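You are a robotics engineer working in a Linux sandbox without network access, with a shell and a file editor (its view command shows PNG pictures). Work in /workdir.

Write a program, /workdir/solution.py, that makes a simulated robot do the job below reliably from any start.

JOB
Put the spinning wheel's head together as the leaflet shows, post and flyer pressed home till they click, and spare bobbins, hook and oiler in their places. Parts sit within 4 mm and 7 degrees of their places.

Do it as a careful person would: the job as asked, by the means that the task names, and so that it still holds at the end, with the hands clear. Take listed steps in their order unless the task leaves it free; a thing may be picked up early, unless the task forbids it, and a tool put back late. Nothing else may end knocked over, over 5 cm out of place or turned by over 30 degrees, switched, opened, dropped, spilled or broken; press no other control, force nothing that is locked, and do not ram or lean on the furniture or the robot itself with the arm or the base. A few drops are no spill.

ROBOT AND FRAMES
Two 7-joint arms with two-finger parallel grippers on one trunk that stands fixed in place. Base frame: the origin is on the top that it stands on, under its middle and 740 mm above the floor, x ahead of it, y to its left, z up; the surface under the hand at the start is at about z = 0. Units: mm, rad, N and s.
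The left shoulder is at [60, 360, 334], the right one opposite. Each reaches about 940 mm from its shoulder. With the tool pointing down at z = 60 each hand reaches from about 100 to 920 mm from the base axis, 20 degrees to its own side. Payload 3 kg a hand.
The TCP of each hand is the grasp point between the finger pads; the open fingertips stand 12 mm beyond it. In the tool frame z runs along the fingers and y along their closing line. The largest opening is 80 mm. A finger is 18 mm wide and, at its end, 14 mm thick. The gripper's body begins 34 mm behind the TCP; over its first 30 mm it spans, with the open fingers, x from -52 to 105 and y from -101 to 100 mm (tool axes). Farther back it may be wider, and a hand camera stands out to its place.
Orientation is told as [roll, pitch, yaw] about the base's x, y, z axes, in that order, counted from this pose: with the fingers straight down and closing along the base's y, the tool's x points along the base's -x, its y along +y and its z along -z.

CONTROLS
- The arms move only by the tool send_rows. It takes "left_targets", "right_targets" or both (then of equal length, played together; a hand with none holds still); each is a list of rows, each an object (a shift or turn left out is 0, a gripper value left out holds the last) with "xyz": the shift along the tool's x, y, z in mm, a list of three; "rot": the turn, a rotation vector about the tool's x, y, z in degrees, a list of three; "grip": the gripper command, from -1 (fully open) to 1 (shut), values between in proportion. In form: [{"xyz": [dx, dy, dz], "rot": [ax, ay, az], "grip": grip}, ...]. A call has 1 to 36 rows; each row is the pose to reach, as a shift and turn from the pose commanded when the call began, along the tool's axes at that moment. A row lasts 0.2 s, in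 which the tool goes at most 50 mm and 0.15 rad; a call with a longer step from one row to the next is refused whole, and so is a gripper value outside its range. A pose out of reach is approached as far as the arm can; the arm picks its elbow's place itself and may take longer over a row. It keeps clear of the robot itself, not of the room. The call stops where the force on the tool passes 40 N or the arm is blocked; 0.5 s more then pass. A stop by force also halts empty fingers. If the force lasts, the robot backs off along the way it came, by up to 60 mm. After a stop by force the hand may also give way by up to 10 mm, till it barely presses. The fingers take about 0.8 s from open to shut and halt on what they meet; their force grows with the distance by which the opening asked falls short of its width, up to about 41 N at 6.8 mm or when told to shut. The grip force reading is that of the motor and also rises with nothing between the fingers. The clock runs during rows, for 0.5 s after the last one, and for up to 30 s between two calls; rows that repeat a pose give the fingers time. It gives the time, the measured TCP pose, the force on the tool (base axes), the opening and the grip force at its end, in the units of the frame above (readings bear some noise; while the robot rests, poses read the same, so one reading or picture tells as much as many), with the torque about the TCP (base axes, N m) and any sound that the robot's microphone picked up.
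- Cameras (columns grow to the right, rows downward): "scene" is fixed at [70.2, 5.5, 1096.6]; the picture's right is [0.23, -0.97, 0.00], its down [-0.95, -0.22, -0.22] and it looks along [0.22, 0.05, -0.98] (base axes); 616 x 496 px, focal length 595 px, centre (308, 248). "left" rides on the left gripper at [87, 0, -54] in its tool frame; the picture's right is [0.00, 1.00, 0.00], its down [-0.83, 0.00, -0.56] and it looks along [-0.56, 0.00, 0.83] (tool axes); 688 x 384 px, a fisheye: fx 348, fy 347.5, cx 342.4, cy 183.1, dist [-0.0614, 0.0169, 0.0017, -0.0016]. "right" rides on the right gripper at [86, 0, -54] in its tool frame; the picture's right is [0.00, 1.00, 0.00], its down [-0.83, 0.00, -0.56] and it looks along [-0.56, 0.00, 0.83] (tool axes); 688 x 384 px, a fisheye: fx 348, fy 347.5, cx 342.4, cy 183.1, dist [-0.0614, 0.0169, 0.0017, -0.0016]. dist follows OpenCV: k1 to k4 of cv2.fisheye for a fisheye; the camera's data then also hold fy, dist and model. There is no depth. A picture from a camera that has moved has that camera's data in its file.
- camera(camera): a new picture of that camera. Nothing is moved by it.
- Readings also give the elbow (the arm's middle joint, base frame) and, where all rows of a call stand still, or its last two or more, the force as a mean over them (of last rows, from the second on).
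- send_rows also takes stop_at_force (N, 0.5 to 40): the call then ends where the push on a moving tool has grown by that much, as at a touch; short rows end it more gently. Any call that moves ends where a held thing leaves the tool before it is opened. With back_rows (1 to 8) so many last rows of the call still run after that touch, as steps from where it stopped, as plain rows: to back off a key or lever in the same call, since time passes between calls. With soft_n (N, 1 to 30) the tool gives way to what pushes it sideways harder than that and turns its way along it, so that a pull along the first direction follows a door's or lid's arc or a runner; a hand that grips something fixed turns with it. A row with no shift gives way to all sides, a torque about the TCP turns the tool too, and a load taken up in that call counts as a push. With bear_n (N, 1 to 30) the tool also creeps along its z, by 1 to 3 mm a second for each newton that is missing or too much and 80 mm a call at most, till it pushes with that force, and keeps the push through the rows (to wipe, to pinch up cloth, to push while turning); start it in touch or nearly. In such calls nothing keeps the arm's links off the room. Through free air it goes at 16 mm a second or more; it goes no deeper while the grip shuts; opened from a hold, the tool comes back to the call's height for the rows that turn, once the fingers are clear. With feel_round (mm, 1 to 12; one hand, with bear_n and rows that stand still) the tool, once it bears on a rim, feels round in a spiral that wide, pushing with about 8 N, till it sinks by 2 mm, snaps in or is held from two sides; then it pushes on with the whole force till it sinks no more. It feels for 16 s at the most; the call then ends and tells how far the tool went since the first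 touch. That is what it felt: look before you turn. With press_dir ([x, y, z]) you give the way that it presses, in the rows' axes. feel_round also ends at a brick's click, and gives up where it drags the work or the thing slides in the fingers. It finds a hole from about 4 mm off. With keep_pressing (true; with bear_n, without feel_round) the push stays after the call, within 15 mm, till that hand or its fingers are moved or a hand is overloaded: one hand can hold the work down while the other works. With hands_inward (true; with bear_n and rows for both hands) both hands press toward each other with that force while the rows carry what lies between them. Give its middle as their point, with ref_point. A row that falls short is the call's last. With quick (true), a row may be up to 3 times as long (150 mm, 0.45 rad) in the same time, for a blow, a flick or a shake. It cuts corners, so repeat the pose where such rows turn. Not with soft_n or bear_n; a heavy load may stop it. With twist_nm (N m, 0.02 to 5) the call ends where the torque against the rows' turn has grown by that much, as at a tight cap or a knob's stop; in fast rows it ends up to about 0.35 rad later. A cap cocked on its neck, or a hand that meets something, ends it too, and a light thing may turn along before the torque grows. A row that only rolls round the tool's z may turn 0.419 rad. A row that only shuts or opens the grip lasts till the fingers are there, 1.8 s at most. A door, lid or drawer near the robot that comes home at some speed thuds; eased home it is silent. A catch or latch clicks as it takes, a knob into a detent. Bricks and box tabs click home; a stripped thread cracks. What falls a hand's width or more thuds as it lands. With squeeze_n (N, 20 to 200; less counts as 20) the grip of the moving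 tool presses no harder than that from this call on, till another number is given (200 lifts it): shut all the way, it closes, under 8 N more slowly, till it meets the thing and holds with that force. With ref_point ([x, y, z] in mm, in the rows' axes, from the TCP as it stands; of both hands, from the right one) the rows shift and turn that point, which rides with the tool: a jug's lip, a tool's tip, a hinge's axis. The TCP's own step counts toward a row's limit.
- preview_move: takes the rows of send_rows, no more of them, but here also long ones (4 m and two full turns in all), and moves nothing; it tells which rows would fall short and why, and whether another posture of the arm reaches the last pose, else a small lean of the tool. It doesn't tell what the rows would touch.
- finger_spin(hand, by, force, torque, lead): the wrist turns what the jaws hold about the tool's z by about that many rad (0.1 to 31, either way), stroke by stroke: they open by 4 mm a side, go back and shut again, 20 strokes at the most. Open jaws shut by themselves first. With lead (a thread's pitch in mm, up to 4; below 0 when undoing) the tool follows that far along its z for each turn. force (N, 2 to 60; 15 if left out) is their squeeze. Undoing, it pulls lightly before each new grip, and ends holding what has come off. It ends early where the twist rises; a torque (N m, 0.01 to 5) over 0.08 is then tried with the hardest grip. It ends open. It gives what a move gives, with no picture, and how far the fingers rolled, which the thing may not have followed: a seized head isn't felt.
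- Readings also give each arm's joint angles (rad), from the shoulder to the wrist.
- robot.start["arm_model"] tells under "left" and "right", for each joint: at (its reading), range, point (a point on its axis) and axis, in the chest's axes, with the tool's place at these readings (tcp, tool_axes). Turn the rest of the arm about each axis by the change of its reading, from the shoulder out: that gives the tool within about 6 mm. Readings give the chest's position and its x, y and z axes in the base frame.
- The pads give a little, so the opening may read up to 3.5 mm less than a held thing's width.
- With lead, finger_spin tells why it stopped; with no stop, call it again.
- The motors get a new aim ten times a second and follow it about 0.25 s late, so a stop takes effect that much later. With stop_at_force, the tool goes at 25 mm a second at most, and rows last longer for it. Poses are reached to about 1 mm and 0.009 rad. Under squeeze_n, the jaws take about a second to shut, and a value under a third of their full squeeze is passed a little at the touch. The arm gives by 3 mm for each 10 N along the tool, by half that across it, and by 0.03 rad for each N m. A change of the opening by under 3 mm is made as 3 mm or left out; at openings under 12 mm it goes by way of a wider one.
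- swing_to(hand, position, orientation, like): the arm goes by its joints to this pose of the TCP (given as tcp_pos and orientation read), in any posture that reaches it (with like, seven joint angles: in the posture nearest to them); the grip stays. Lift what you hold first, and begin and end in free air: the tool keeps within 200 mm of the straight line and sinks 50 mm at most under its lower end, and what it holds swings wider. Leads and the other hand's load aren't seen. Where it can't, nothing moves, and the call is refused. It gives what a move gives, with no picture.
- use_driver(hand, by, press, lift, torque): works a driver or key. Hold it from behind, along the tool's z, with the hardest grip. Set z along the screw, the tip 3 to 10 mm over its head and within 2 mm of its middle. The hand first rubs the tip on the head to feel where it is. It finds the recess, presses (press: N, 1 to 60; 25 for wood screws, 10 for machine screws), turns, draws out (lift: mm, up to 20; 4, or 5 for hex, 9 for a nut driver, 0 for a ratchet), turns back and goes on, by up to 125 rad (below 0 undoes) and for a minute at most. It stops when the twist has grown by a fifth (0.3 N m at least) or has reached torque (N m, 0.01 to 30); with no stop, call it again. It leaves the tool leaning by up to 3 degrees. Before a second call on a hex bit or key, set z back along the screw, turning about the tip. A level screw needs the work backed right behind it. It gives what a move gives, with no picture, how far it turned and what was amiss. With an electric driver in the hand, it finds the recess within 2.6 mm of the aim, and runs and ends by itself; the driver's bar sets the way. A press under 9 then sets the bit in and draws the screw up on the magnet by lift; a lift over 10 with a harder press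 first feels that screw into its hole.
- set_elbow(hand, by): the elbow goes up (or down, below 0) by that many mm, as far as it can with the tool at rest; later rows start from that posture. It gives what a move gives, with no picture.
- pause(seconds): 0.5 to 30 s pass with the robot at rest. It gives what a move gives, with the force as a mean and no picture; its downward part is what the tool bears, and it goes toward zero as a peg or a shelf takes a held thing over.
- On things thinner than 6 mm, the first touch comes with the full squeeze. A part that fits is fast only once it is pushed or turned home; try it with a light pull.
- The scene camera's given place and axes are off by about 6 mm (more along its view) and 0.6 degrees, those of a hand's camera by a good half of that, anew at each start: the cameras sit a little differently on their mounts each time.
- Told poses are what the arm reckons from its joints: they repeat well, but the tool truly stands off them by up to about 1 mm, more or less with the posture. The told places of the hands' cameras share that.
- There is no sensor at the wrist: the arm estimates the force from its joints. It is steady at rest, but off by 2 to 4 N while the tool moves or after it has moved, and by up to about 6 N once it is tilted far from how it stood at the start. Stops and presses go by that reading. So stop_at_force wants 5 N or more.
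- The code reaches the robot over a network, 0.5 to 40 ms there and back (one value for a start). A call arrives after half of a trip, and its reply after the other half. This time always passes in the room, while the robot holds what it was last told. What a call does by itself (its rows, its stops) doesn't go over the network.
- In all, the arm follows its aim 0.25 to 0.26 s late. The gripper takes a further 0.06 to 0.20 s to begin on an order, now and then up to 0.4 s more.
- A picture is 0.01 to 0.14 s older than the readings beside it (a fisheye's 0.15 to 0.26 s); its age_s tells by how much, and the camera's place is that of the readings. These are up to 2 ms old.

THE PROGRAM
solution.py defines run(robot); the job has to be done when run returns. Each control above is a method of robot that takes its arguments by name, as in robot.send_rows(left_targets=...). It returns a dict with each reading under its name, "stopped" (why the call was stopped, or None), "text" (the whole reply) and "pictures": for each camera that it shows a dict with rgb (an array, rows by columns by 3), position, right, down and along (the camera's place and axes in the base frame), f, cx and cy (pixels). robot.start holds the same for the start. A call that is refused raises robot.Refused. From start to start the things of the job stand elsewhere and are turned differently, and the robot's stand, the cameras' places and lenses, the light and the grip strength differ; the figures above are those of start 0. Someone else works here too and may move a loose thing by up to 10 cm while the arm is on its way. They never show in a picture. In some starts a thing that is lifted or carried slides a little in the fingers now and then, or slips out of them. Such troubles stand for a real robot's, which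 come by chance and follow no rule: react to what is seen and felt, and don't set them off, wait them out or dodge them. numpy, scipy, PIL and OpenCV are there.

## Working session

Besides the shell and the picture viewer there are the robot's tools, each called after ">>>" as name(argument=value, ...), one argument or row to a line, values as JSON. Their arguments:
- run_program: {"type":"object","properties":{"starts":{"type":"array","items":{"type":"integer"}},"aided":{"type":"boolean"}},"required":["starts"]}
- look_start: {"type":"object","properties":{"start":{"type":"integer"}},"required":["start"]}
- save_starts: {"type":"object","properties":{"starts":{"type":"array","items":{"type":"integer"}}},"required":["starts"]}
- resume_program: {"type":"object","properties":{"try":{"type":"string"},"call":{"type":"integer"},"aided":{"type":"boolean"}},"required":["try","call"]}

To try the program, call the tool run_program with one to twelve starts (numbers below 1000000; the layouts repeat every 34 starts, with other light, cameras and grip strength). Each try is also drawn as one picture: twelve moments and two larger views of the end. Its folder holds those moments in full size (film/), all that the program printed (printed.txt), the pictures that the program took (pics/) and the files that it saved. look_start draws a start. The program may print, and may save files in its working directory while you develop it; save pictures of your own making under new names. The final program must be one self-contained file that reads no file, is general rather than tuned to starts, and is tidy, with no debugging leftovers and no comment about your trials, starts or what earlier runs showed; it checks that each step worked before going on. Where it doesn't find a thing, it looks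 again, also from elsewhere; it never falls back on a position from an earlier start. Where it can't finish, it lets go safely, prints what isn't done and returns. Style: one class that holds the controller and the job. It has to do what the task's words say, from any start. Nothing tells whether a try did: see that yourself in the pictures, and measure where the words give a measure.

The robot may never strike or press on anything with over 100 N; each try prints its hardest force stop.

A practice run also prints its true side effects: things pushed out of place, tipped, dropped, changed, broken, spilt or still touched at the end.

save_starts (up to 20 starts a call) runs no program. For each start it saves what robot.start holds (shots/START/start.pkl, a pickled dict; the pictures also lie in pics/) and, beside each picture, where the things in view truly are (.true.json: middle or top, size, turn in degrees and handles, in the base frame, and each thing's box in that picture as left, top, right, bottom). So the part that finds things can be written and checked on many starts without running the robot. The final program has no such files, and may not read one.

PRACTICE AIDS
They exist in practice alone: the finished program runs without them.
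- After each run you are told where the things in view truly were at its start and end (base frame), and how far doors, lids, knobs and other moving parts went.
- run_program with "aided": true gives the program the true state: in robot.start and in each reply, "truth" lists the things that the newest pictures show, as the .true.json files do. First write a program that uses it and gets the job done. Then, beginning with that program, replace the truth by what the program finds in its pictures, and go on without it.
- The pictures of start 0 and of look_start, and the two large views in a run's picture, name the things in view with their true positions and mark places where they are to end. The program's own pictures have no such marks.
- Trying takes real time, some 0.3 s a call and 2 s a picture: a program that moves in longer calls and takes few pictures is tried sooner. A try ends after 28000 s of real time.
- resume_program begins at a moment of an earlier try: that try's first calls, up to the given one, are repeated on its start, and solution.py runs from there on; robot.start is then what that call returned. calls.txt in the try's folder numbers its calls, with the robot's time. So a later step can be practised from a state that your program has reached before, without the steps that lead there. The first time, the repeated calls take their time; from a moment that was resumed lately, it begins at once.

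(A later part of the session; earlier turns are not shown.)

>>> run_program(
  starts=[34,35,36,37,38,39,40,41,42,43,44,45],
  aided=true,
)

```text
start 34: the program ran to its end; ended at 32 s after 14 calls; force stops 0; side effects: none; picture: runs/018_start34/film.png
truly, at the start (base frame, mm): spinning head base middle [284.0, 15.0, 15.0], turned -171.0 degrees; whorl spindle middle [248.0, 305.0, 47.0], turned -10.0 degrees; leather washer middle [244.0, -182.0, 25.0], turned -177.0 degrees; empty bobbin middle [250.0, -279.0, 46.0], turned -177.0 degrees; tension knob middle [107.0, 211.0, 20.0], turned 160.0 degrees; blue threading hook middle [315.0, 383.0, 61.0], turned -88.0 degrees; yellow oiler middle [429.0, 174.0, 40.0], turned -45.0 degrees; steel bobbin pin middle [396.0, 236.0, 65.0], turned -88.0 degrees; red wool bobbin middle [320.0, -333.0, 63.0], turned -87.0 degrees; steel bobbin pin middle [393.0, 311.0, 65.0], turned -88.0 degrees; green wool bobbin middle [395.0, -330.0, 63.0], turned -87.0 degrees; bearing post middle [304.0, 533.0, 18.0], turned 176.0 degrees; wooden flyer middle [340.0, -225.0, 38.0], turned 90.0 degrees; spinning head leaflet middle [618.0, 8.0, 133.0], turned -89.0 degrees; bobbin board middle [315.0, -263.0, 18.0], turned -87.0 degrees; red chime candle middle [359.0, -510.0, 51.0], turned -90.0 degrees
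truly, at the end (base frame, mm): spinning head base middle [284.0, 15.0, 15.0], turned -171.0 degrees; whorl spindle middle [248.0, 305.0, 47.0], turned -10.0 degrees; leather washer middle [244.0, -182.0, 25.0], turned -177.0 degrees; empty bobbin middle [250.0, -279.0, 46.0], turned -177.0 degrees; tension knob middle [107.0, 211.0, 20.0], turned 160.0 degrees; blue threading hook middle [315.0, 383.0, 61.0], turned -88.0 degrees; yellow oiler middle [429.0, 174.0, 40.0], turned -45.0 degrees; steel bobbin pin middle [396.0, 236.0, 65.0], turned -88.0 degrees; red wool bobbin middle [320.0, -333.0, 63.0], turned -87.0 degrees; steel bobbin pin middle [393.0, 311.0, 65.0], turned -88.0 degrees; green wool bobbin middle [395.0, -330.0, 63.0], turned -87.0 degrees; bearing post middle [304.0, 533.0, 18.0], turned 176.0 degrees; wooden flyer middle [340.0, -225.0, 38.0], turned 90.0 degrees; blue chime base middle [314.0, -850.0, 19.0], turned -90.0 degrees; brass candle cup middle [279.0, -690.0, 28.0], turned -90.0 degrees; steel bell bracket middle [259.0, -1050.0, 39.0], turned -90.0 degrees
left (40, 520, 0) 5.3
left (0, 470, 0) 11.1
left (0, 470, 0) 15.5
right (0, 470, 0) 22.1
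right (40, 520, 0) 27.8
real 71 cpu 1 {'swing_to': (8, 52), 'camera': (6, 18)}

start 35: the program ran to its end; ended at 34 s after 15 calls; force stops 0; side effects: none; picture: runs/018_start35/film.png
truly, at the start (base frame, mm): spinning head base middle [185.0, -92.0, 15.0], turned 78.0 degrees; whorl spindle middle [264.0, 194.0, 47.0], turned -12.0 degrees; leather washer middle [288.0, -323.0, 25.0], turned 168.0 degrees; empty bobbin middle [269.0, -419.0, 46.0], turned 168.0 degrees; tension knob middle [190.0, 332.0, 20.0], turned -63.0 degrees; blue threading hook middle [334.0, 270.0, 61.0], turned -90.0 degrees; yellow oiler middle [107.0, 125.0, 40.0], turned 20.0 degrees; steel bobbin pin middle [409.0, 120.0, 65.0], turned -90.0 degrees; red wool bobbin middle [324.0, -489.0, 63.0], turned -102.0 degrees; steel bobbin pin middle [409.0, 195.0, 65.0], turned -90.0 degrees; green wool bobbin middle [397.0, -505.0, 63.0], turned -102.0 degrees; bearing post middle [396.0, -20.0, 18.0], turned -177.0 degrees; wooden flyer middle [370.0, -390.0, 38.0], turned 75.0 degrees; spinning head leaflet middle [604.0, -16.0, 133.0], turned -90.0 degrees; bobbin board middle [336.0, -420.0, 18.0], turned -102.0 degrees; red chime candle middle [359.0, -660.0, 51.0], turned -90.0 degrees
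truly, at the end (base frame, mm): spinning head base middle [185.0, -92.0, 15.0], turned 78.0 degrees; whorl spindle middle [264.0, 194.0, 47.0], turned -12.0 degrees; leather washer middle [288.0, -323.0, 25.0], turned 168.0 degrees; empty bobbin middle [269.0, -419.0, 46.0], turned 168.0 degrees; tension knob middle [190.0, 332.0, 20.0], turned -63.0 degrees; blue threading hook middle [334.0, 270.0, 61.0], turned -90.0 degrees; yellow oiler middle [107.0, 125.0, 40.0], turned 20.0 degrees; steel bobbin pin middle [409.0, 120.0, 65.0], turned -90.0 degrees; red wool bobbin middle [324.0, -489.0, 63.0], turned -102.0 degrees; steel bobbin pin middle [409.0, 195.0, 65.0], turned -90.0 degrees; green wool bobbin middle [397.0, -505.0, 63.0], turned -102.0 degrees; bearing post middle [396.0, -20.0, 18.0], turned -177.0 degrees; wooden flyer middle [370.0, -390.0, 38.0], turned 75.0 degrees; brass candle cup middle [279.0, -840.0, 28.0], turned -90.0 degrees; brass candle cup middle [279.0, -780.0, 28.0], turned -90.0 degrees; red chime candle middle [359.0, -840.0, 51.0], turned -90.0 degrees
left (40, 520, 0) 6.7
left (0, 470, 0) 12.5
left (0, 470, 0) 16.9
right (0, 470, 0) 23.8
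right (40, 520, 0) 29.5
real 70 cpu 1 {'swing_to': (9, 50), 'camera': (6, 20)}

start 36: the program ran to its end; ended at 30 s after 14 calls; force stops 0; side effects: none; picture: runs/018_start36/film.png
truly, at the start (base frame, mm): spinning head base middle [337.0, 36.0, 15.0], turned -94.0 degrees; whorl spindle middle [274.0, 379.0, 47.0], turned -22.0 degrees; leather washer middle [202.0, -215.0, 25.0], turned -170.0 degrees; empty bobbin middle [220.0, -311.0, 46.0], turned -170.0 degrees; tension knob middle [123.0, 226.0, 20.0], turned 0.0 degrees; blue threading hook middle [355.0, 443.0, 61.0], turned -99.0 degrees; yellow oiler middle [460.0, 85.0, 40.0], turned 178.0 degrees; steel bobbin pin middle [405.0, 282.0, 65.0], turned -99.0 degrees; red wool bobbin middle [297.0, -356.0, 63.0], turned -80.0 degrees; steel bobbin pin middle [417.0, 356.0, 65.0], turned -99.0 degrees; green wool bobbin middle [371.0, -343.0, 63.0], turned -80.0 degrees; bearing post middle [133.0, 52.0, 18.0], turned 63.0 degrees; wooden flyer middle [304.0, -246.0, 38.0], turned 98.0 degrees; spinning head leaflet middle [608.0, 58.0, 133.0], turned -92.0 degrees; spindle parts board middle [341.0, 369.0, 25.0], turned -99.0 degrees; bobbin board middle [283.0, -287.0, 18.0], turned -80.0 degrees
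truly, at the end (base frame, mm): spinning head base middle [337.0, 36.0, 15.0], turned -94.0 degrees; whorl spindle middle [274.0, 379.0, 47.0], turned -22.0 degrees; leather washer middle [202.0, -215.0, 25.0], turned -170.0 degrees; empty bobbin middle [220.0, -311.0, 46.0], turned -170.0 degrees; tension knob middle [123.0, 226.0, 20.0], turned 0.0 degrees; blue threading hook middle [355.0, 443.0, 61.0], turned -99.0 degrees; yellow oiler middle [460.0, 85.0, 40.0], turned 178.0 degrees; steel bobbin pin middle [405.0, 282.0, 65.0], turned -99.0 degrees; red wool bobbin middle [297.0, -356.0, 63.0], turned -80.0 degrees; steel bobbin pin middle [417.0, 356.0, 65.0], turned -99.0 degrees; green wool bobbin middle [371.0, -343.0, 63.0], turned -80.0 degrees; bearing post middle [133.0, 52.0, 18.0], turned 63.0 degrees; wooden flyer middle [304.0, -246.0, 38.0], turned 98.0 degrees; blue chime base middle [314.0, -850.0, 19.0], turned -90.0 degrees; brass candle cup middle [279.0, -690.0, 28.0], turned -90.0 degrees; steel bell bracket middle [259.0, -1050.0, 39.0], turned -90.0 degrees
left (40, 520, 0) 5.3
left (0, 470, 0) 11.1
left (0, 470, 0) 14.7
right (0, 470, 0) 20.4
right (40, 520, 0) 26.1
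real 62 cpu 1 {'swing_to': (8, 40), 'camera': (6, 21)}

start 37: the program ran to its end; ended at 31 s after 14 calls; force stops 0; side effects: none; picture: runs/018_start37/film.png
truly, at the start (base frame, mm): spinning head base middle [333.0, -14.0, 15.0], turned -94.0 degrees; whorl spindle middle [264.0, 294.0, 47.0], turned -12.0 degrees; leather washer middle [286.0, -216.0, 25.0], turned 170.0 degrees; empty bobbin middle [270.0, -312.0, 46.0], turned 170.0 degrees; tension knob middle [440.0, 166.0, 20.0], turned -15.0 degrees; blue threading hook middle [334.0, 370.0, 61.0], turned -90.0 degrees; yellow oiler middle [539.0, 392.0, 40.0], turned 45.0 degrees; steel bobbin pin middle [409.0, 220.0, 65.0], turned -90.0 degrees; red wool bobbin middle [326.0, -381.0, 63.0], turned -100.0 degrees; steel bobbin pin middle [409.0, 295.0, 65.0], turned -90.0 degrees; green wool bobbin middle [400.0, -394.0, 63.0], turned -100.0 degrees; bearing post middle [119.0, -12.0, 18.0], turned 92.0 degrees; wooden flyer middle [370.0, -280.0, 38.0], turned 77.0 degrees; spinning head leaflet middle [608.0, -53.0, 133.0], turned -98.0 degrees; spindle parts board middle [331.0, 295.0, 25.0], turned -90.0 degrees; bobbin board middle [336.0, -311.0, 18.0], turned -100.0 degrees
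truly, at the end (base frame, mm): spinning head base middle [333.0, -14.0, 15.0], turned -94.0 degrees; whorl spindle middle [264.0, 294.0, 47.0], turned -12.0 degrees; leather washer middle [286.0, -216.0, 25.0], turned 170.0 degrees; empty bobbin middle [270.0, -312.0, 46.0], turned 170.0 degrees; tension knob middle [440.0, 166.0, 20.0], turned -15.0 degrees; blue threading hook middle [334.0, 370.0, 61.0], turned -90.0 degrees; yellow oiler middle [539.0, 392.0, 40.0], turned 45.0 degrees; steel bobbin pin middle [409.0, 220.0, 65.0], turned -90.0 degrees; red wool bobbin middle [326.0, -381.0, 63.0], turned -100.0 degrees; steel bobbin pin middle [409.0, 295.0, 65.0], turned -90.0 degrees; green wool bobbin middle [400.0, -394.0, 63.0], turned -100.0 degrees; bearing post middle [119.0, -12.0, 18.0], turned 92.0 degrees; wooden flyer middle [370.0, -280.0, 38.0], turned 77.0 degrees; brass candle cup middle [279.0, -740.0, 28.0], turned -90.0 degrees; blue chime base middle [314.0, -900.0, 19.0], turned -90.0 degrees; red chime candle middle [359.0, -740.0, 51.0], turned -90.0 degrees
left (40, 520, 0) 5.4
left (0, 470, 0) 11.2
left (0, 470, 0) 15.6
right (0, 470, 0) 21.4
right (40, 520, 0) 27.2
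real 58 cpu 1 {'swing_to': (8, 38), 'camera': (6, 19)}

start 38: the program ran to its end; ended at 40 s after 18 calls; force stops 0; side effects: none; picture: runs/018_start38/film.png
truly, at the start (base frame, mm): spinning head base middle [307.0, 447.0, 15.0], turned -84.0 degrees; whorl spindle middle [264.0, 734.0, 47.0], turned -9.0 degrees; leather washer middle [185.0, 250.0, 25.0], turned 176.0 degrees; empty bobbin middle [179.0, 153.0, 46.0], turned 176.0 degrees; tension knob middle [435.0, 592.0, 20.0], turned 74.0 degrees; blue threading hook middle [330.0, 814.0, 61.0], turned -87.0 degrees; yellow oiler middle [171.0, 704.0, 40.0], turned 43.0 degrees; steel bobbin pin middle [412.0, 667.0, 65.0], turned -87.0 degrees; red wool bobbin middle [243.0, 90.0, 63.0], turned -94.0 degrees; steel bobbin pin middle [408.0, 742.0, 65.0], turned -87.0 degrees; green wool bobbin middle [318.0, 85.0, 63.0], turned -94.0 degrees; bearing post middle [428.0, 933.0, 18.0], turned -164.0 degrees; wooden flyer middle [276.0, 195.0, 38.0], turned 83.0 degrees; spinning head leaflet middle [623.0, 511.0, 133.0], turned -87.0 degrees; spindle parts board middle [331.0, 739.0, 25.0], turned -87.0 degrees; red chime candle middle [359.0, -110.0, 51.0], turned -90.0 degrees
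truly, at the end (base frame, mm): spinning head base middle [307.0, 447.0, 15.0], turned -84.0 degrees; whorl spindle middle [264.0, 734.0, 47.0], turned -9.0 degrees; leather washer middle [185.0, 250.0, 25.0], turned 176.0 degrees; empty bobbin middle [179.0, 153.0, 46.0], turned 176.0 degrees; tension knob middle [435.0, 592.0, 20.0], turned 74.0 degrees; blue threading hook middle [330.0, 814.0, 61.0], turned -87.0 degrees; yellow oiler middle [171.0, 704.0, 40.0], turned 43.0 degrees; steel bobbin pin middle [412.0, 667.0, 65.0], turned -87.0 degrees; red wool bobbin middle [243.0, 90.0, 63.0], turned -94.0 degrees; steel bobbin pin middle [408.0, 742.0, 65.0], turned -87.0 degrees; green wool bobbin middle [318.0, 85.0, 63.0], turned -94.0 degrees; bearing post middle [428.0, 933.0, 18.0], turned -164.0 degrees; wooden flyer middle [276.0, 195.0, 38.0], turned 83.0 degrees; brass vane wheel middle [374.0, -770.0, 65.0], turned -90.0 degrees; steel bell bracket middle [259.0, -650.0, 39.0], turned -90.0 degrees; spindle parts board middle [331.0, 739.0, 25.0], turned -87.0 degrees
left (40, 520, 0) 4.5
left (0, 470, 0) 15.8
left (0, 470, 0) 20.3
right (0, 470, 0) 29.7
right (40, 520, 0) 36.2
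real 80 cpu 1 {'swing_to': (12, 56), 'camera': (6, 24)}

start 39: the program ran to its end; ended at 33 s after 15 calls; force stops 0; side effects: none; picture: runs/018_start39/film.png
truly, at the start (base frame, mm): spinning head base middle [281.0, -82.0, 15.0], turned 179.0 degrees; whorl spindle middle [203.0, 128.0, 47.0], turned -10.0 degrees; leather washer middle [272.0, -394.0, 25.0], turned 178.0 degrees; empty bobbin middle [270.0, -491.0, 46.0], turned 178.0 degrees; tension knob middle [232.0, 294.0, 20.0], turned -43.0 degrees; blue threading hook middle [271.0, 206.0, 61.0], turned -88.0 degrees; yellow oiler middle [482.0, 224.0, 40.0], turned 175.0 degrees; steel bobbin pin middle [351.0, 59.0, 65.0], turned -88.0 degrees; red wool bobbin middle [336.0, -551.0, 63.0], turned -92.0 degrees; steel bobbin pin middle [348.0, 134.0, 65.0], turned -88.0 degrees; green wool bobbin middle [411.0, -553.0, 63.0], turned -92.0 degrees; bearing post middle [358.0, -283.0, 18.0], turned -16.0 degrees; wooden flyer middle [365.0, -445.0, 38.0], turned 85.0 degrees; spinning head leaflet middle [557.0, -133.0, 133.0], turned -91.0 degrees; bobbin board middle [336.0, -481.0, 18.0], turned -92.0 degrees; spindle parts board middle [271.0, 131.0, 25.0], turned -88.0 degrees
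truly, at the end (base frame, mm): spinning head base middle [281.0, -82.0, 15.0], turned 179.0 degrees; whorl spindle middle [203.0, 128.0, 47.0], turned -10.0 degrees; leather washer middle [272.0, -394.0, 25.0], turned 178.0 degrees; empty bobbin middle [270.0, -491.0, 46.0], turned 178.0 degrees; tension knob middle [232.0, 294.0, 20.0], turned -43.0 degrees; blue threading hook middle [271.0, 206.0, 61.0], turned -88.0 degrees; yellow oiler middle [482.0, 224.0, 40.0], turned 175.0 degrees; steel bobbin pin middle [351.0, 59.0, 65.0], turned -88.0 degrees; red wool bobbin middle [336.0, -551.0, 63.0], turned -92.0 degrees; steel bobbin pin middle [348.0, 134.0, 65.0], turned -88.0 degrees; green wool bobbin middle [411.0, -553.0, 63.0], turned -92.0 degrees; bearing post middle [358.0, -283.0, 18.0], turned -16.0 degrees; wooden flyer middle [365.0, -445.0, 38.0], turned 85.0 degrees; brass candle cup middle [279.0, -830.0, 28.0], turned -90.0 degrees; brass candle cup middle [279.0, -890.0, 28.0], turned -90.0 degrees; brass candle cup middle [279.0, -770.0, 28.0], turned -90.0 degrees
left (40, 520, 0) 6.7
left (0, 470, 0) 12.5
left (0, 470, 0) 17.0
right (0, 470, 0) 22.8
right (40, 520, 0) 28.6
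real 70 cpu 1 {'swing_to': (9, 49), 'camera': (6, 20)}

start 40: the program ran to its end; ended at 35 s after 17 calls; force stops 0; side effects: none; picture: runs/018_start40/film.png
truly, at the start (base frame, mm): spinning head base middle [309.0, 448.0, 15.0], turned 109.0 degrees; whorl spindle middle [264.0, 744.0, 47.0], turned -12.0 degrees; leather washer middle [291.0, 213.0, 25.0], turned 165.0 degrees; empty bobbin middle [267.0, 119.0, 46.0], turned 165.0 degrees; tension knob middle [124.0, 640.0, 20.0], turned 154.0 degrees; blue threading hook middle [334.0, 820.0, 61.0], turned -90.0 degrees; yellow oiler middle [174.0, 819.0, 40.0], turned -156.0 degrees; steel bobbin pin middle [409.0, 670.0, 65.0], turned -90.0 degrees; red wool bobbin middle [317.0, 45.0, 63.0], turned -105.0 degrees; steel bobbin pin middle [409.0, 745.0, 65.0], turned -90.0 degrees; green wool bobbin middle [389.0, 25.0, 63.0], turned -105.0 degrees; bearing post middle [298.0, 943.0, 18.0], turned -154.0 degrees; wooden flyer middle [369.0, 142.0, 38.0], turned 72.0 degrees; bobbin board middle [333.0, 113.0, 18.0], turned -105.0 degrees; red chime candle middle [359.0, -110.0, 51.0], turned -90.0 degrees; red chime candle middle [359.0, -170.0, 51.0], turned -90.0 degrees
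truly, at the end (base frame, mm): spinning head base middle [309.0, 448.0, 15.0], turned 109.0 degrees; whorl spindle middle [264.0, 744.0, 47.0], turned -12.0 degrees; leather washer middle [291.0, 213.0, 25.0], turned 165.0 degrees; empty bobbin middle [267.0, 119.0, 46.0], turned 165.0 degrees; tension knob middle [124.0, 640.0, 20.0], turned 154.0 degrees; blue threading hook middle [334.0, 820.0, 61.0], turned -90.0 degrees; yellow oiler middle [174.0, 819.0, 40.0], turned -156.0 degrees; steel bobbin pin middle [409.0, 670.0, 65.0], turned -90.0 degrees; red wool bobbin middle [317.0, 45.0, 63.0], turned -105.0 degrees; steel bobbin pin middle [409.0, 745.0, 65.0], turned -90.0 degrees; green wool bobbin middle [389.0, 25.0, 63.0], turned -105.0 degrees; bearing post middle [298.0, 943.0, 18.0], turned -154.0 degrees; wooden flyer middle [369.0, 142.0, 38.0], turned 72.0 degrees; brass vane wheel middle [374.0, -770.0, 65.0], turned -90.0 degrees; steel bell bracket middle [259.0, -650.0, 39.0], turned -90.0 degrees; spindle parts board middle [331.0, 745.0, 25.0], turned -90.0 degrees
left (0, 520, 20) 5.1
left (0, 470, 0) 12.7
left (0, 470, 0) 16.2
right (0, 470, 0) 24.6
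right (40, 520, 0) 31.2
real 66 cpu 1 {'swing_to': (11, 45), 'camera': (6, 21)}

start 41: the program ran to its end; ended at 34 s after 16 calls; force stops 0; side effects: none; picture: runs/018_start41/film.png
truly, at the start (base frame, mm): spinning head base middle [288.0, -52.0, 15.0], turned -111.0 degrees; whorl spindle middle [264.0, 244.0, 47.0], turned -12.0 degrees; leather washer middle [245.0, -308.0, 25.0], turned -167.0 degrees; empty bobbin middle [268.0, -403.0, 46.0], turned -167.0 degrees; tension knob middle [506.0, 210.0, 20.0], turned 104.0 degrees; blue threading hook middle [334.0, 320.0, 61.0], turned -90.0 degrees; yellow oiler middle [82.0, 143.0, 40.0], turned -169.0 degrees; steel bobbin pin middle [409.0, 170.0, 65.0], turned -90.0 degrees; red wool bobbin middle [347.0, -444.0, 63.0], turned -77.0 degrees; steel bobbin pin middle [409.0, 245.0, 65.0], turned -90.0 degrees; green wool bobbin middle [420.0, -427.0, 63.0], turned -77.0 degrees; bearing post middle [312.0, 426.0, 18.0], turned -8.0 degrees; wooden flyer middle [348.0, -334.0, 38.0], turned 102.0 degrees; spinning head leaflet middle [622.0, -57.0, 133.0], turned -90.0 degrees; red chime candle middle [359.0, -610.0, 51.0], turned -90.0 degrees; bobbin board middle [329.0, -376.0, 18.0], turned -77.0 degrees
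truly, at the end (base frame, mm): spinning head base middle [288.0, -52.0, 15.0], turned -111.0 degrees; whorl spindle middle [264.0, 244.0, 47.0], turned -12.0 degrees; leather washer middle [245.0, -308.0, 25.0], turned -167.0 degrees; empty bobbin middle [268.0, -403.0, 46.0], turned -167.0 degrees; tension knob middle [506.0, 210.0, 20.0], turned 104.0 degrees; blue threading hook middle [334.0, 320.0, 61.0], turned -90.0 degrees; yellow oiler middle [82.0, 143.0, 40.0], turned -169.0 degrees; steel bobbin pin middle [409.0, 170.0, 65.0], turned -90.0 degrees; red wool bobbin middle [347.0, -444.0, 63.0], turned -77.0 degrees; steel bobbin pin middle [409.0, 245.0, 65.0], turned -90.0 degrees; green wool bobbin middle [420.0, -427.0, 63.0], turned -77.0 degrees; bearing post middle [312.0, 426.0, 18.0], turned -8.0 degrees; wooden flyer middle [348.0, -334.0, 38.0], turned 102.0 degrees; brass candle cup middle [279.0, -790.0, 28.0], turned -90.0 degrees; brass candle cup middle [279.0, -730.0, 28.0], turned -90.0 degrees; red chime candle middle [359.0, -790.0, 51.0], turned -90.0 degrees
left (40, 520, 0) 6.5
left (0, 470, 0) 12.2
left (0, 470, 0) 15.9
right (0, 470, 0) 23.4
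right (40, 520, 0) 29.8
real 66 cpu 1 {'swing_to': (10, 45), 'camera': (6, 21)}

start 42: the program ran to its end; ended at 29 s after 14 calls; force stops 0; side effects: none; picture: runs/018_start42/film.png
truly, at the start (base frame, mm): spinning head base middle [248.0, 240.0, 15.0], turned -85.0 degrees; whorl spindle middle [264.0, 522.0, 47.0], turned -13.0 degrees; leather washer middle [145.0, -43.0, 25.0], turned -148.0 degrees; empty bobbin middle [198.0, -125.0, 46.0], turned -148.0 degrees; tension knob middle [124.0, 499.0, 20.0], turned -92.0 degrees; blue threading hook middle [335.0, 597.0, 61.0], turned -91.0 degrees; yellow oiler middle [359.0, 694.0, 40.0], turned -83.0 degrees; steel bobbin pin middle [407.0, 445.0, 65.0], turned -91.0 degrees; red wool bobbin middle [286.0, -139.0, 63.0], turned -58.0 degrees; steel bobbin pin middle [409.0, 520.0, 65.0], turned -91.0 degrees; green wool bobbin middle [350.0, -99.0, 63.0], turned -58.0 degrees; bearing post middle [601.0, 565.0, 18.0], turned -99.0 degrees; wooden flyer middle [251.0, -34.0, 38.0], turned 121.0 degrees; spindle parts board middle [331.0, 522.0, 25.0], turned -91.0 degrees; chimes leaflet middle [598.0, -650.0, 133.0], turned -90.0 degrees; red chime candle middle [359.0, -370.0, 51.0], turned -90.0 degrees
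truly, at the end (base frame, mm): spinning head base middle [248.0, 240.0, 15.0], turned -85.0 degrees; whorl spindle middle [264.0, 522.0, 47.0], turned -13.0 degrees; leather washer middle [145.0, -43.0, 25.0], turned -148.0 degrees; empty bobbin middle [198.0, -125.0, 46.0], turned -148.0 degrees; blue threading hook middle [335.0, 597.0, 61.0], turned -91.0 degrees; yellow oiler middle [359.0, 694.0, 40.0], turned -83.0 degrees; steel bobbin pin middle [407.0, 445.0, 65.0], turned -91.0 degrees; red wool bobbin middle [286.0, -139.0, 63.0], turned -58.0 degrees; steel bobbin pin middle [409.0, 520.0, 65.0], turned -91.0 degrees; green wool bobbin middle [350.0, -99.0, 63.0], turned -58.0 degrees; bearing post middle [601.0, 565.0, 18.0], turned -99.0 degrees; wooden flyer middle [251.0, -34.0, 38.0], turned 121.0 degrees; steel bell bracket middle [259.0, -850.0, 39.0], turned -90.0 degrees; brass vane wheel middle [374.0, -970.0, 65.0], turned -90.0 degrees; chime parts board middle [336.0, -915.0, 46.0], turned -90.0 degrees
left (40, 520, 0) 4.4
left (0, 470, 0) 10.2
left (0, 470, 0) 13.8
right (0, 470, 0) 19.7
right (40, 520, 0) 25.4
real 65 cpu 1 {'swing_to': (8, 48), 'camera': (6, 17)}

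start 43: the program ran to its end; ended at 34 s after 16 calls; force stops 0; side effects: none; picture: runs/018_start43/film.png
truly, at the start (base frame, mm): spinning head base middle [302.0, -226.0, 15.0], turned -2.0 degrees; whorl spindle middle [210.0, 121.0, 47.0], turned 24.0 degrees; leather washer middle [275.0, -394.0, 25.0], turned -178.0 degrees; empty bobbin middle [279.0, -492.0, 46.0], turned -178.0 degrees; tension knob middle [155.0, -86.0, 20.0], turned -18.0 degrees; blue threading hook middle [221.0, 224.0, 61.0], turned -54.0 degrees; yellow oiler middle [473.0, 87.0, 40.0], turned 156.0 degrees; steel bobbin pin middle [371.0, 148.0, 65.0], turned -54.0 degrees; red wool bobbin middle [349.0, -547.0, 63.0], turned -88.0 degrees; steel bobbin pin middle [326.0, 208.0, 65.0], turned -54.0 degrees; green wool bobbin middle [424.0, -544.0, 63.0], turned -88.0 degrees; bearing post middle [537.0, 142.0, 76.0], turned -64.0 degrees; wooden flyer middle [371.0, -439.0, 38.0], turned 89.0 degrees; spinning head leaflet middle [628.0, -123.0, 133.0], turned -90.0 degrees; bobbin board middle [344.0, -477.0, 18.0], turned -88.0 degrees; red chime candle middle [359.0, -710.0, 51.0], turned -90.0 degrees
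truly, at the end (base frame, mm): spinning head base middle [302.0, -226.0, 15.0], turned -2.0 degrees; whorl spindle middle [210.0, 121.0, 47.0], turned 24.0 degrees; leather washer middle [275.0, -394.0, 25.0], turned -178.0 degrees; empty bobbin middle [279.0, -492.0, 46.0], turned -178.0 degrees; tension knob middle [155.0, -86.0, 20.0], turned -18.0 degrees; blue threading hook middle [221.0, 224.0, 61.0], turned -54.0 degrees; yellow oiler middle [473.0, 87.0, 40.0], turned 156.0 degrees; steel bobbin pin middle [371.0, 148.0, 65.0], turned -54.0 degrees; red wool bobbin middle [349.0, -547.0, 63.0], turned -88.0 degrees; steel bobbin pin middle [326.0, 208.0, 65.0], turned -54.0 degrees; green wool bobbin middle [424.0, -544.0, 63.0], turned -88.0 degrees; bearing post middle [537.0, 142.0, 76.0], turned -64.0 degrees; wooden flyer middle [371.0, -439.0, 38.0], turned 89.0 degrees; brass candle cup middle [279.0, -830.0, 28.0], turned -90.0 degrees; brass candle cup middle [279.0, -890.0, 28.0], turned -90.0 degrees; brass candle cup middle [279.0, -770.0, 28.0], turned -90.0 degrees
left (40, 520, 0) 6.8
left (0, 470, 0) 12.6
left (0, 470, 0) 16.4
right (0, 470, 0) 23.7
right (40, 520, 0) 29.5
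real 61 cpu 1 {'swing_to': (10, 40), 'camera': (6, 20)}

start 44: the program ran to its end; ended at 32 s after 14 calls; force stops 0; side effects: none; picture: runs/018_start44/film.png
truly, at the start (base frame, mm): spinning head base middle [228.0, 10.0, 15.0], turned -103.0 degrees; whorl spindle middle [264.0, 294.0, 47.0], turned -12.0 degrees; leather washer middle [258.0, -227.0, 25.0], turned -170.0 degrees; empty bobbin middle [277.0, -323.0, 46.0], turned -170.0 degrees; tension knob middle [466.0, 455.0, 20.0], turned 55.0 degrees; blue threading hook middle [334.0, 370.0, 61.0], turned -90.0 degrees; yellow oiler middle [514.0, 378.0, 40.0], turned -72.0 degrees; steel bobbin pin middle [409.0, 220.0, 65.0], turned -90.0 degrees; red wool bobbin middle [354.0, -367.0, 63.0], turned -80.0 degrees; steel bobbin pin middle [409.0, 295.0, 65.0], turned -90.0 degrees; green wool bobbin middle [428.0, -354.0, 63.0], turned -80.0 degrees; bearing post middle [422.0, 76.0, 18.0], turned 119.0 degrees; wooden flyer middle [359.0, -258.0, 38.0], turned 97.0 degrees; spinning head leaflet middle [612.0, -115.0, 133.0], turned -91.0 degrees; spindle parts board middle [331.0, 295.0, 25.0], turned -90.0 degrees; bobbin board middle [339.0, -299.0, 18.0], turned -80.0 degrees
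truly, at the end (base frame, mm): spinning head base middle [228.0, 10.0, 15.0], turned -103.0 degrees; whorl spindle middle [264.0, 294.0, 47.0], turned -12.0 degrees; leather washer middle [258.0, -227.0, 25.0], turned -170.0 degrees; empty bobbin middle [277.0, -323.0, 46.0], turned -170.0 degrees; tension knob middle [466.0, 455.0, 20.0], turned 55.0 degrees; blue threading hook middle [334.0, 370.0, 61.0], turned -90.0 degrees; yellow oiler middle [514.0, 378.0, 40.0], turned -72.0 degrees; steel bobbin pin middle [409.0, 220.0, 65.0], turned -90.0 degrees; red wool bobbin middle [354.0, -367.0, 63.0], turned -80.0 degrees; steel bobbin pin middle [409.0, 295.0, 65.0], turned -90.0 degrees; green wool bobbin middle [428.0, -354.0, 63.0], turned -80.0 degrees; bearing post middle [422.0, 76.0, 18.0], turned 119.0 degrees; wooden flyer middle [359.0, -258.0, 38.0], turned 97.0 degrees; brass candle cup middle [279.0, -740.0, 28.0], turned -90.0 degrees; blue chime base middle [314.0, -900.0, 19.0], turned -90.0 degrees; red chime candle middle [359.0, -740.0, 51.0], turned -90.0 degrees
left (40, 520, 0) 5.3
left (0, 470, 0) 11.1
left (0, 470, 0) 15.5
right (0, 470, 0) 22.1
right (40, 520, 0) 27.8
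real 56 cpu 1 {'swing_to': (8, 37), 'camera': (6, 18)}

start 45: the program ran to its end; ended at 37 s after 17 calls; force stops 0; side effects: none; picture: runs/018_start45/film.png
truly, at the start (base frame, mm): spinning head base middle [302.0, 131.0, 15.0], turned 22.0 degrees; whorl spindle middle [261.0, 438.0, 47.0], turned -12.0 degrees; leather washer middle [215.0, -51.0, 25.0], turned 159.0 degrees; empty bobbin middle [182.0, -143.0, 46.0], turned 159.0 degrees; tension knob middle [183.0, 415.0, 20.0], turned 174.0 degrees; blue threading hook middle [331.0, 514.0, 61.0], turned -90.0 degrees; yellow oiler middle [484.0, 323.0, 40.0], turned 38.0 degrees; steel bobbin pin middle [406.0, 364.0, 65.0], turned -90.0 degrees; red wool bobbin middle [225.0, -221.0, 63.0], turned -111.0 degrees; steel bobbin pin middle [406.0, 439.0, 65.0], turned -90.0 degrees; green wool bobbin middle [295.0, -248.0, 63.0], turned -111.0 degrees; bearing post middle [466.0, 560.0, 18.0], turned -99.0 degrees; wooden flyer middle [286.0, -130.0, 38.0], turned 66.0 degrees; spinning head leaflet middle [607.0, 71.0, 133.0], turned -88.0 degrees; spindle parts board middle [328.0, 439.0, 25.0], turned -90.0 degrees
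truly, at the end (base frame, mm): spinning head base middle [302.0, 131.0, 15.0], turned 22.0 degrees; whorl spindle middle [261.0, 438.0, 47.0], turned -12.0 degrees; leather washer middle [215.0, -51.0, 25.0], turned 159.0 degrees; empty bobbin middle [182.0, -143.0, 46.0], turned 159.0 degrees; tension knob middle [183.0, 415.0, 20.0], turned 174.0 degrees; blue threading hook middle [331.0, 514.0, 61.0], turned -90.0 degrees; yellow oiler middle [484.0, 323.0, 40.0], turned 38.0 degrees; steel bobbin pin middle [406.0, 364.0, 65.0], turned -90.0 degrees; red wool bobbin middle [225.0, -221.0, 63.0], turned -111.0 degrees; steel bobbin pin middle [406.0, 439.0, 65.0], turned -90.0 degrees; green wool bobbin middle [295.0, -248.0, 63.0], turned -111.0 degrees; bearing post middle [466.0, 560.0, 18.0], turned -99.0 degrees; wooden flyer middle [286.0, -130.0, 38.0], turned 66.0 degrees; steel bell bracket middle [259.0, -950.0, 39.0], turned -90.0 degrees; blue chime base middle [314.0, -750.0, 19.0], turned -90.0 degrees; brass vane wheel middle [374.0, -1070.0, 65.0], turned -90.0 degrees
left (40, 520, 0) 4.9
left (0, 470, 0) 15.0
left (0, 470, 0) 18.7
right (0, 470, 0) 26.5
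right (40, 520, 0) 33.1
real 77 cpu 1 {'swing_to': (11, 54), 'camera': (6, 22)}
```

```bash
cd /workdir/runs; for d in *start3[4-9] *start4[0-5]; do echo $d $(stat -c %y $d/calls.txt | cut -c12-19) $(grep -a real $d/printed.txt) $(grep -ac REFUSED $d/printed.txt); done
```

```text
018_start34 00:00:00 real 71 cpu 1 {'swing_to': (8, 52), 'camera': (6, 18)} 0
018_start35 00:00:00 real 70 cpu 1 {'swing_to': (9, 50), 'camera': (6, 20)} 0
018_start36 00:00:00 real 62 cpu 1 {'swing_to': (8, 40), 'camera': (6, 21)} 0
018_start37 00:00:00 real 58 cpu 1 {'swing_to': (8, 38), 'camera': (6, 19)} 0
018_start38 00:00:00 real 80 cpu 1 {'swing_to': (12, 56), 'camera': (6, 24)} 0
018_start39 00:00:00 real 70 cpu 1 {'swing_to': (9, 49), 'camera': (6, 20)} 0
018_start40 00:00:00 real 66 cpu 1 {'swing_to': (11, 45), 'camera': (6, 21)} 0
018_start41 00:00:00 real 66 cpu 1 {'swing_to': (10, 45), 'camera': (6, 21)} 0
018_start42 00:00:00 real 65 cpu 1 {'swing_to': (8, 48), 'camera': (6, 17)} 0
018_start43 00:00:00 real 61 cpu 1 {'swing_to': (10, 40), 'camera': (6, 20)} 0
018_start44 00:00:00 real 56 cpu 1 {'swing_to': (8, 37), 'camera': (6, 18)} 0
018_start45 00:00:00 real 77 cpu 1 {'swing_to': (11, 54), 'camera': (6, 22)} 0
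```

```bash
cd /workdir; ls; ls my my/src; wc -l my/src/*.py; cat my/build.sh
```

```text
my
pics
runs
shots
solution.py
start0
my:
__pycache__
build.sh
cal0.npy
cal0.py
cal10.pkl
dev.py
devjob.py
diag.py
dims.py
exp1.py
fake.py
kin.py
leaf.png
lib.py
m0.png
m1.png
m2.png
m3.png
m4.png
m5.png
meas.py
mont.py
o1.txt
o2.txt
o_emptybobbin.png
o_flyer.png
o_greenbobbin.png
o_hook.png
o_innerpin.png
o_knob.png
o_oiler.png
o_post.png
o_redbobbin.png
o_spindle.png
o_washer.png
show.py
sol.py
src
st.py
sv.py
t.py
t1.py
t10.py
t11.py
t12.py
t13.py
t14.py
t15.py
t16.py
t17.py
t18.py
t2.py
t3.py
t4.py
t5.py
t6.py
t7.py
t8.py
t9.py
tab.py
tab2.py
v.png
vt.py
w0.pkl

my/src:
1_geom.py
2_models.py
3_vision.py
4_arm.py
5_job.py
6_see.py
7_handle.py
  181 my/src/1_geom.py
   96 my/src/2_models.py
  153 my/src/3_vision.py
  168 my/src/4_arm.py
  251 my/src/5_job.py
  129 my/src/6_see.py
   48 my/src/7_handle.py
 1026 total
#!/bin/bash
cd /workdir/my; python3 - <<'P'
import glob
open('sol.py','w').write('\n\n'.join(open(f).read().rstrip('\n')+'\n' for f in sorted(glob.glob('src/*.py'))))
P
```

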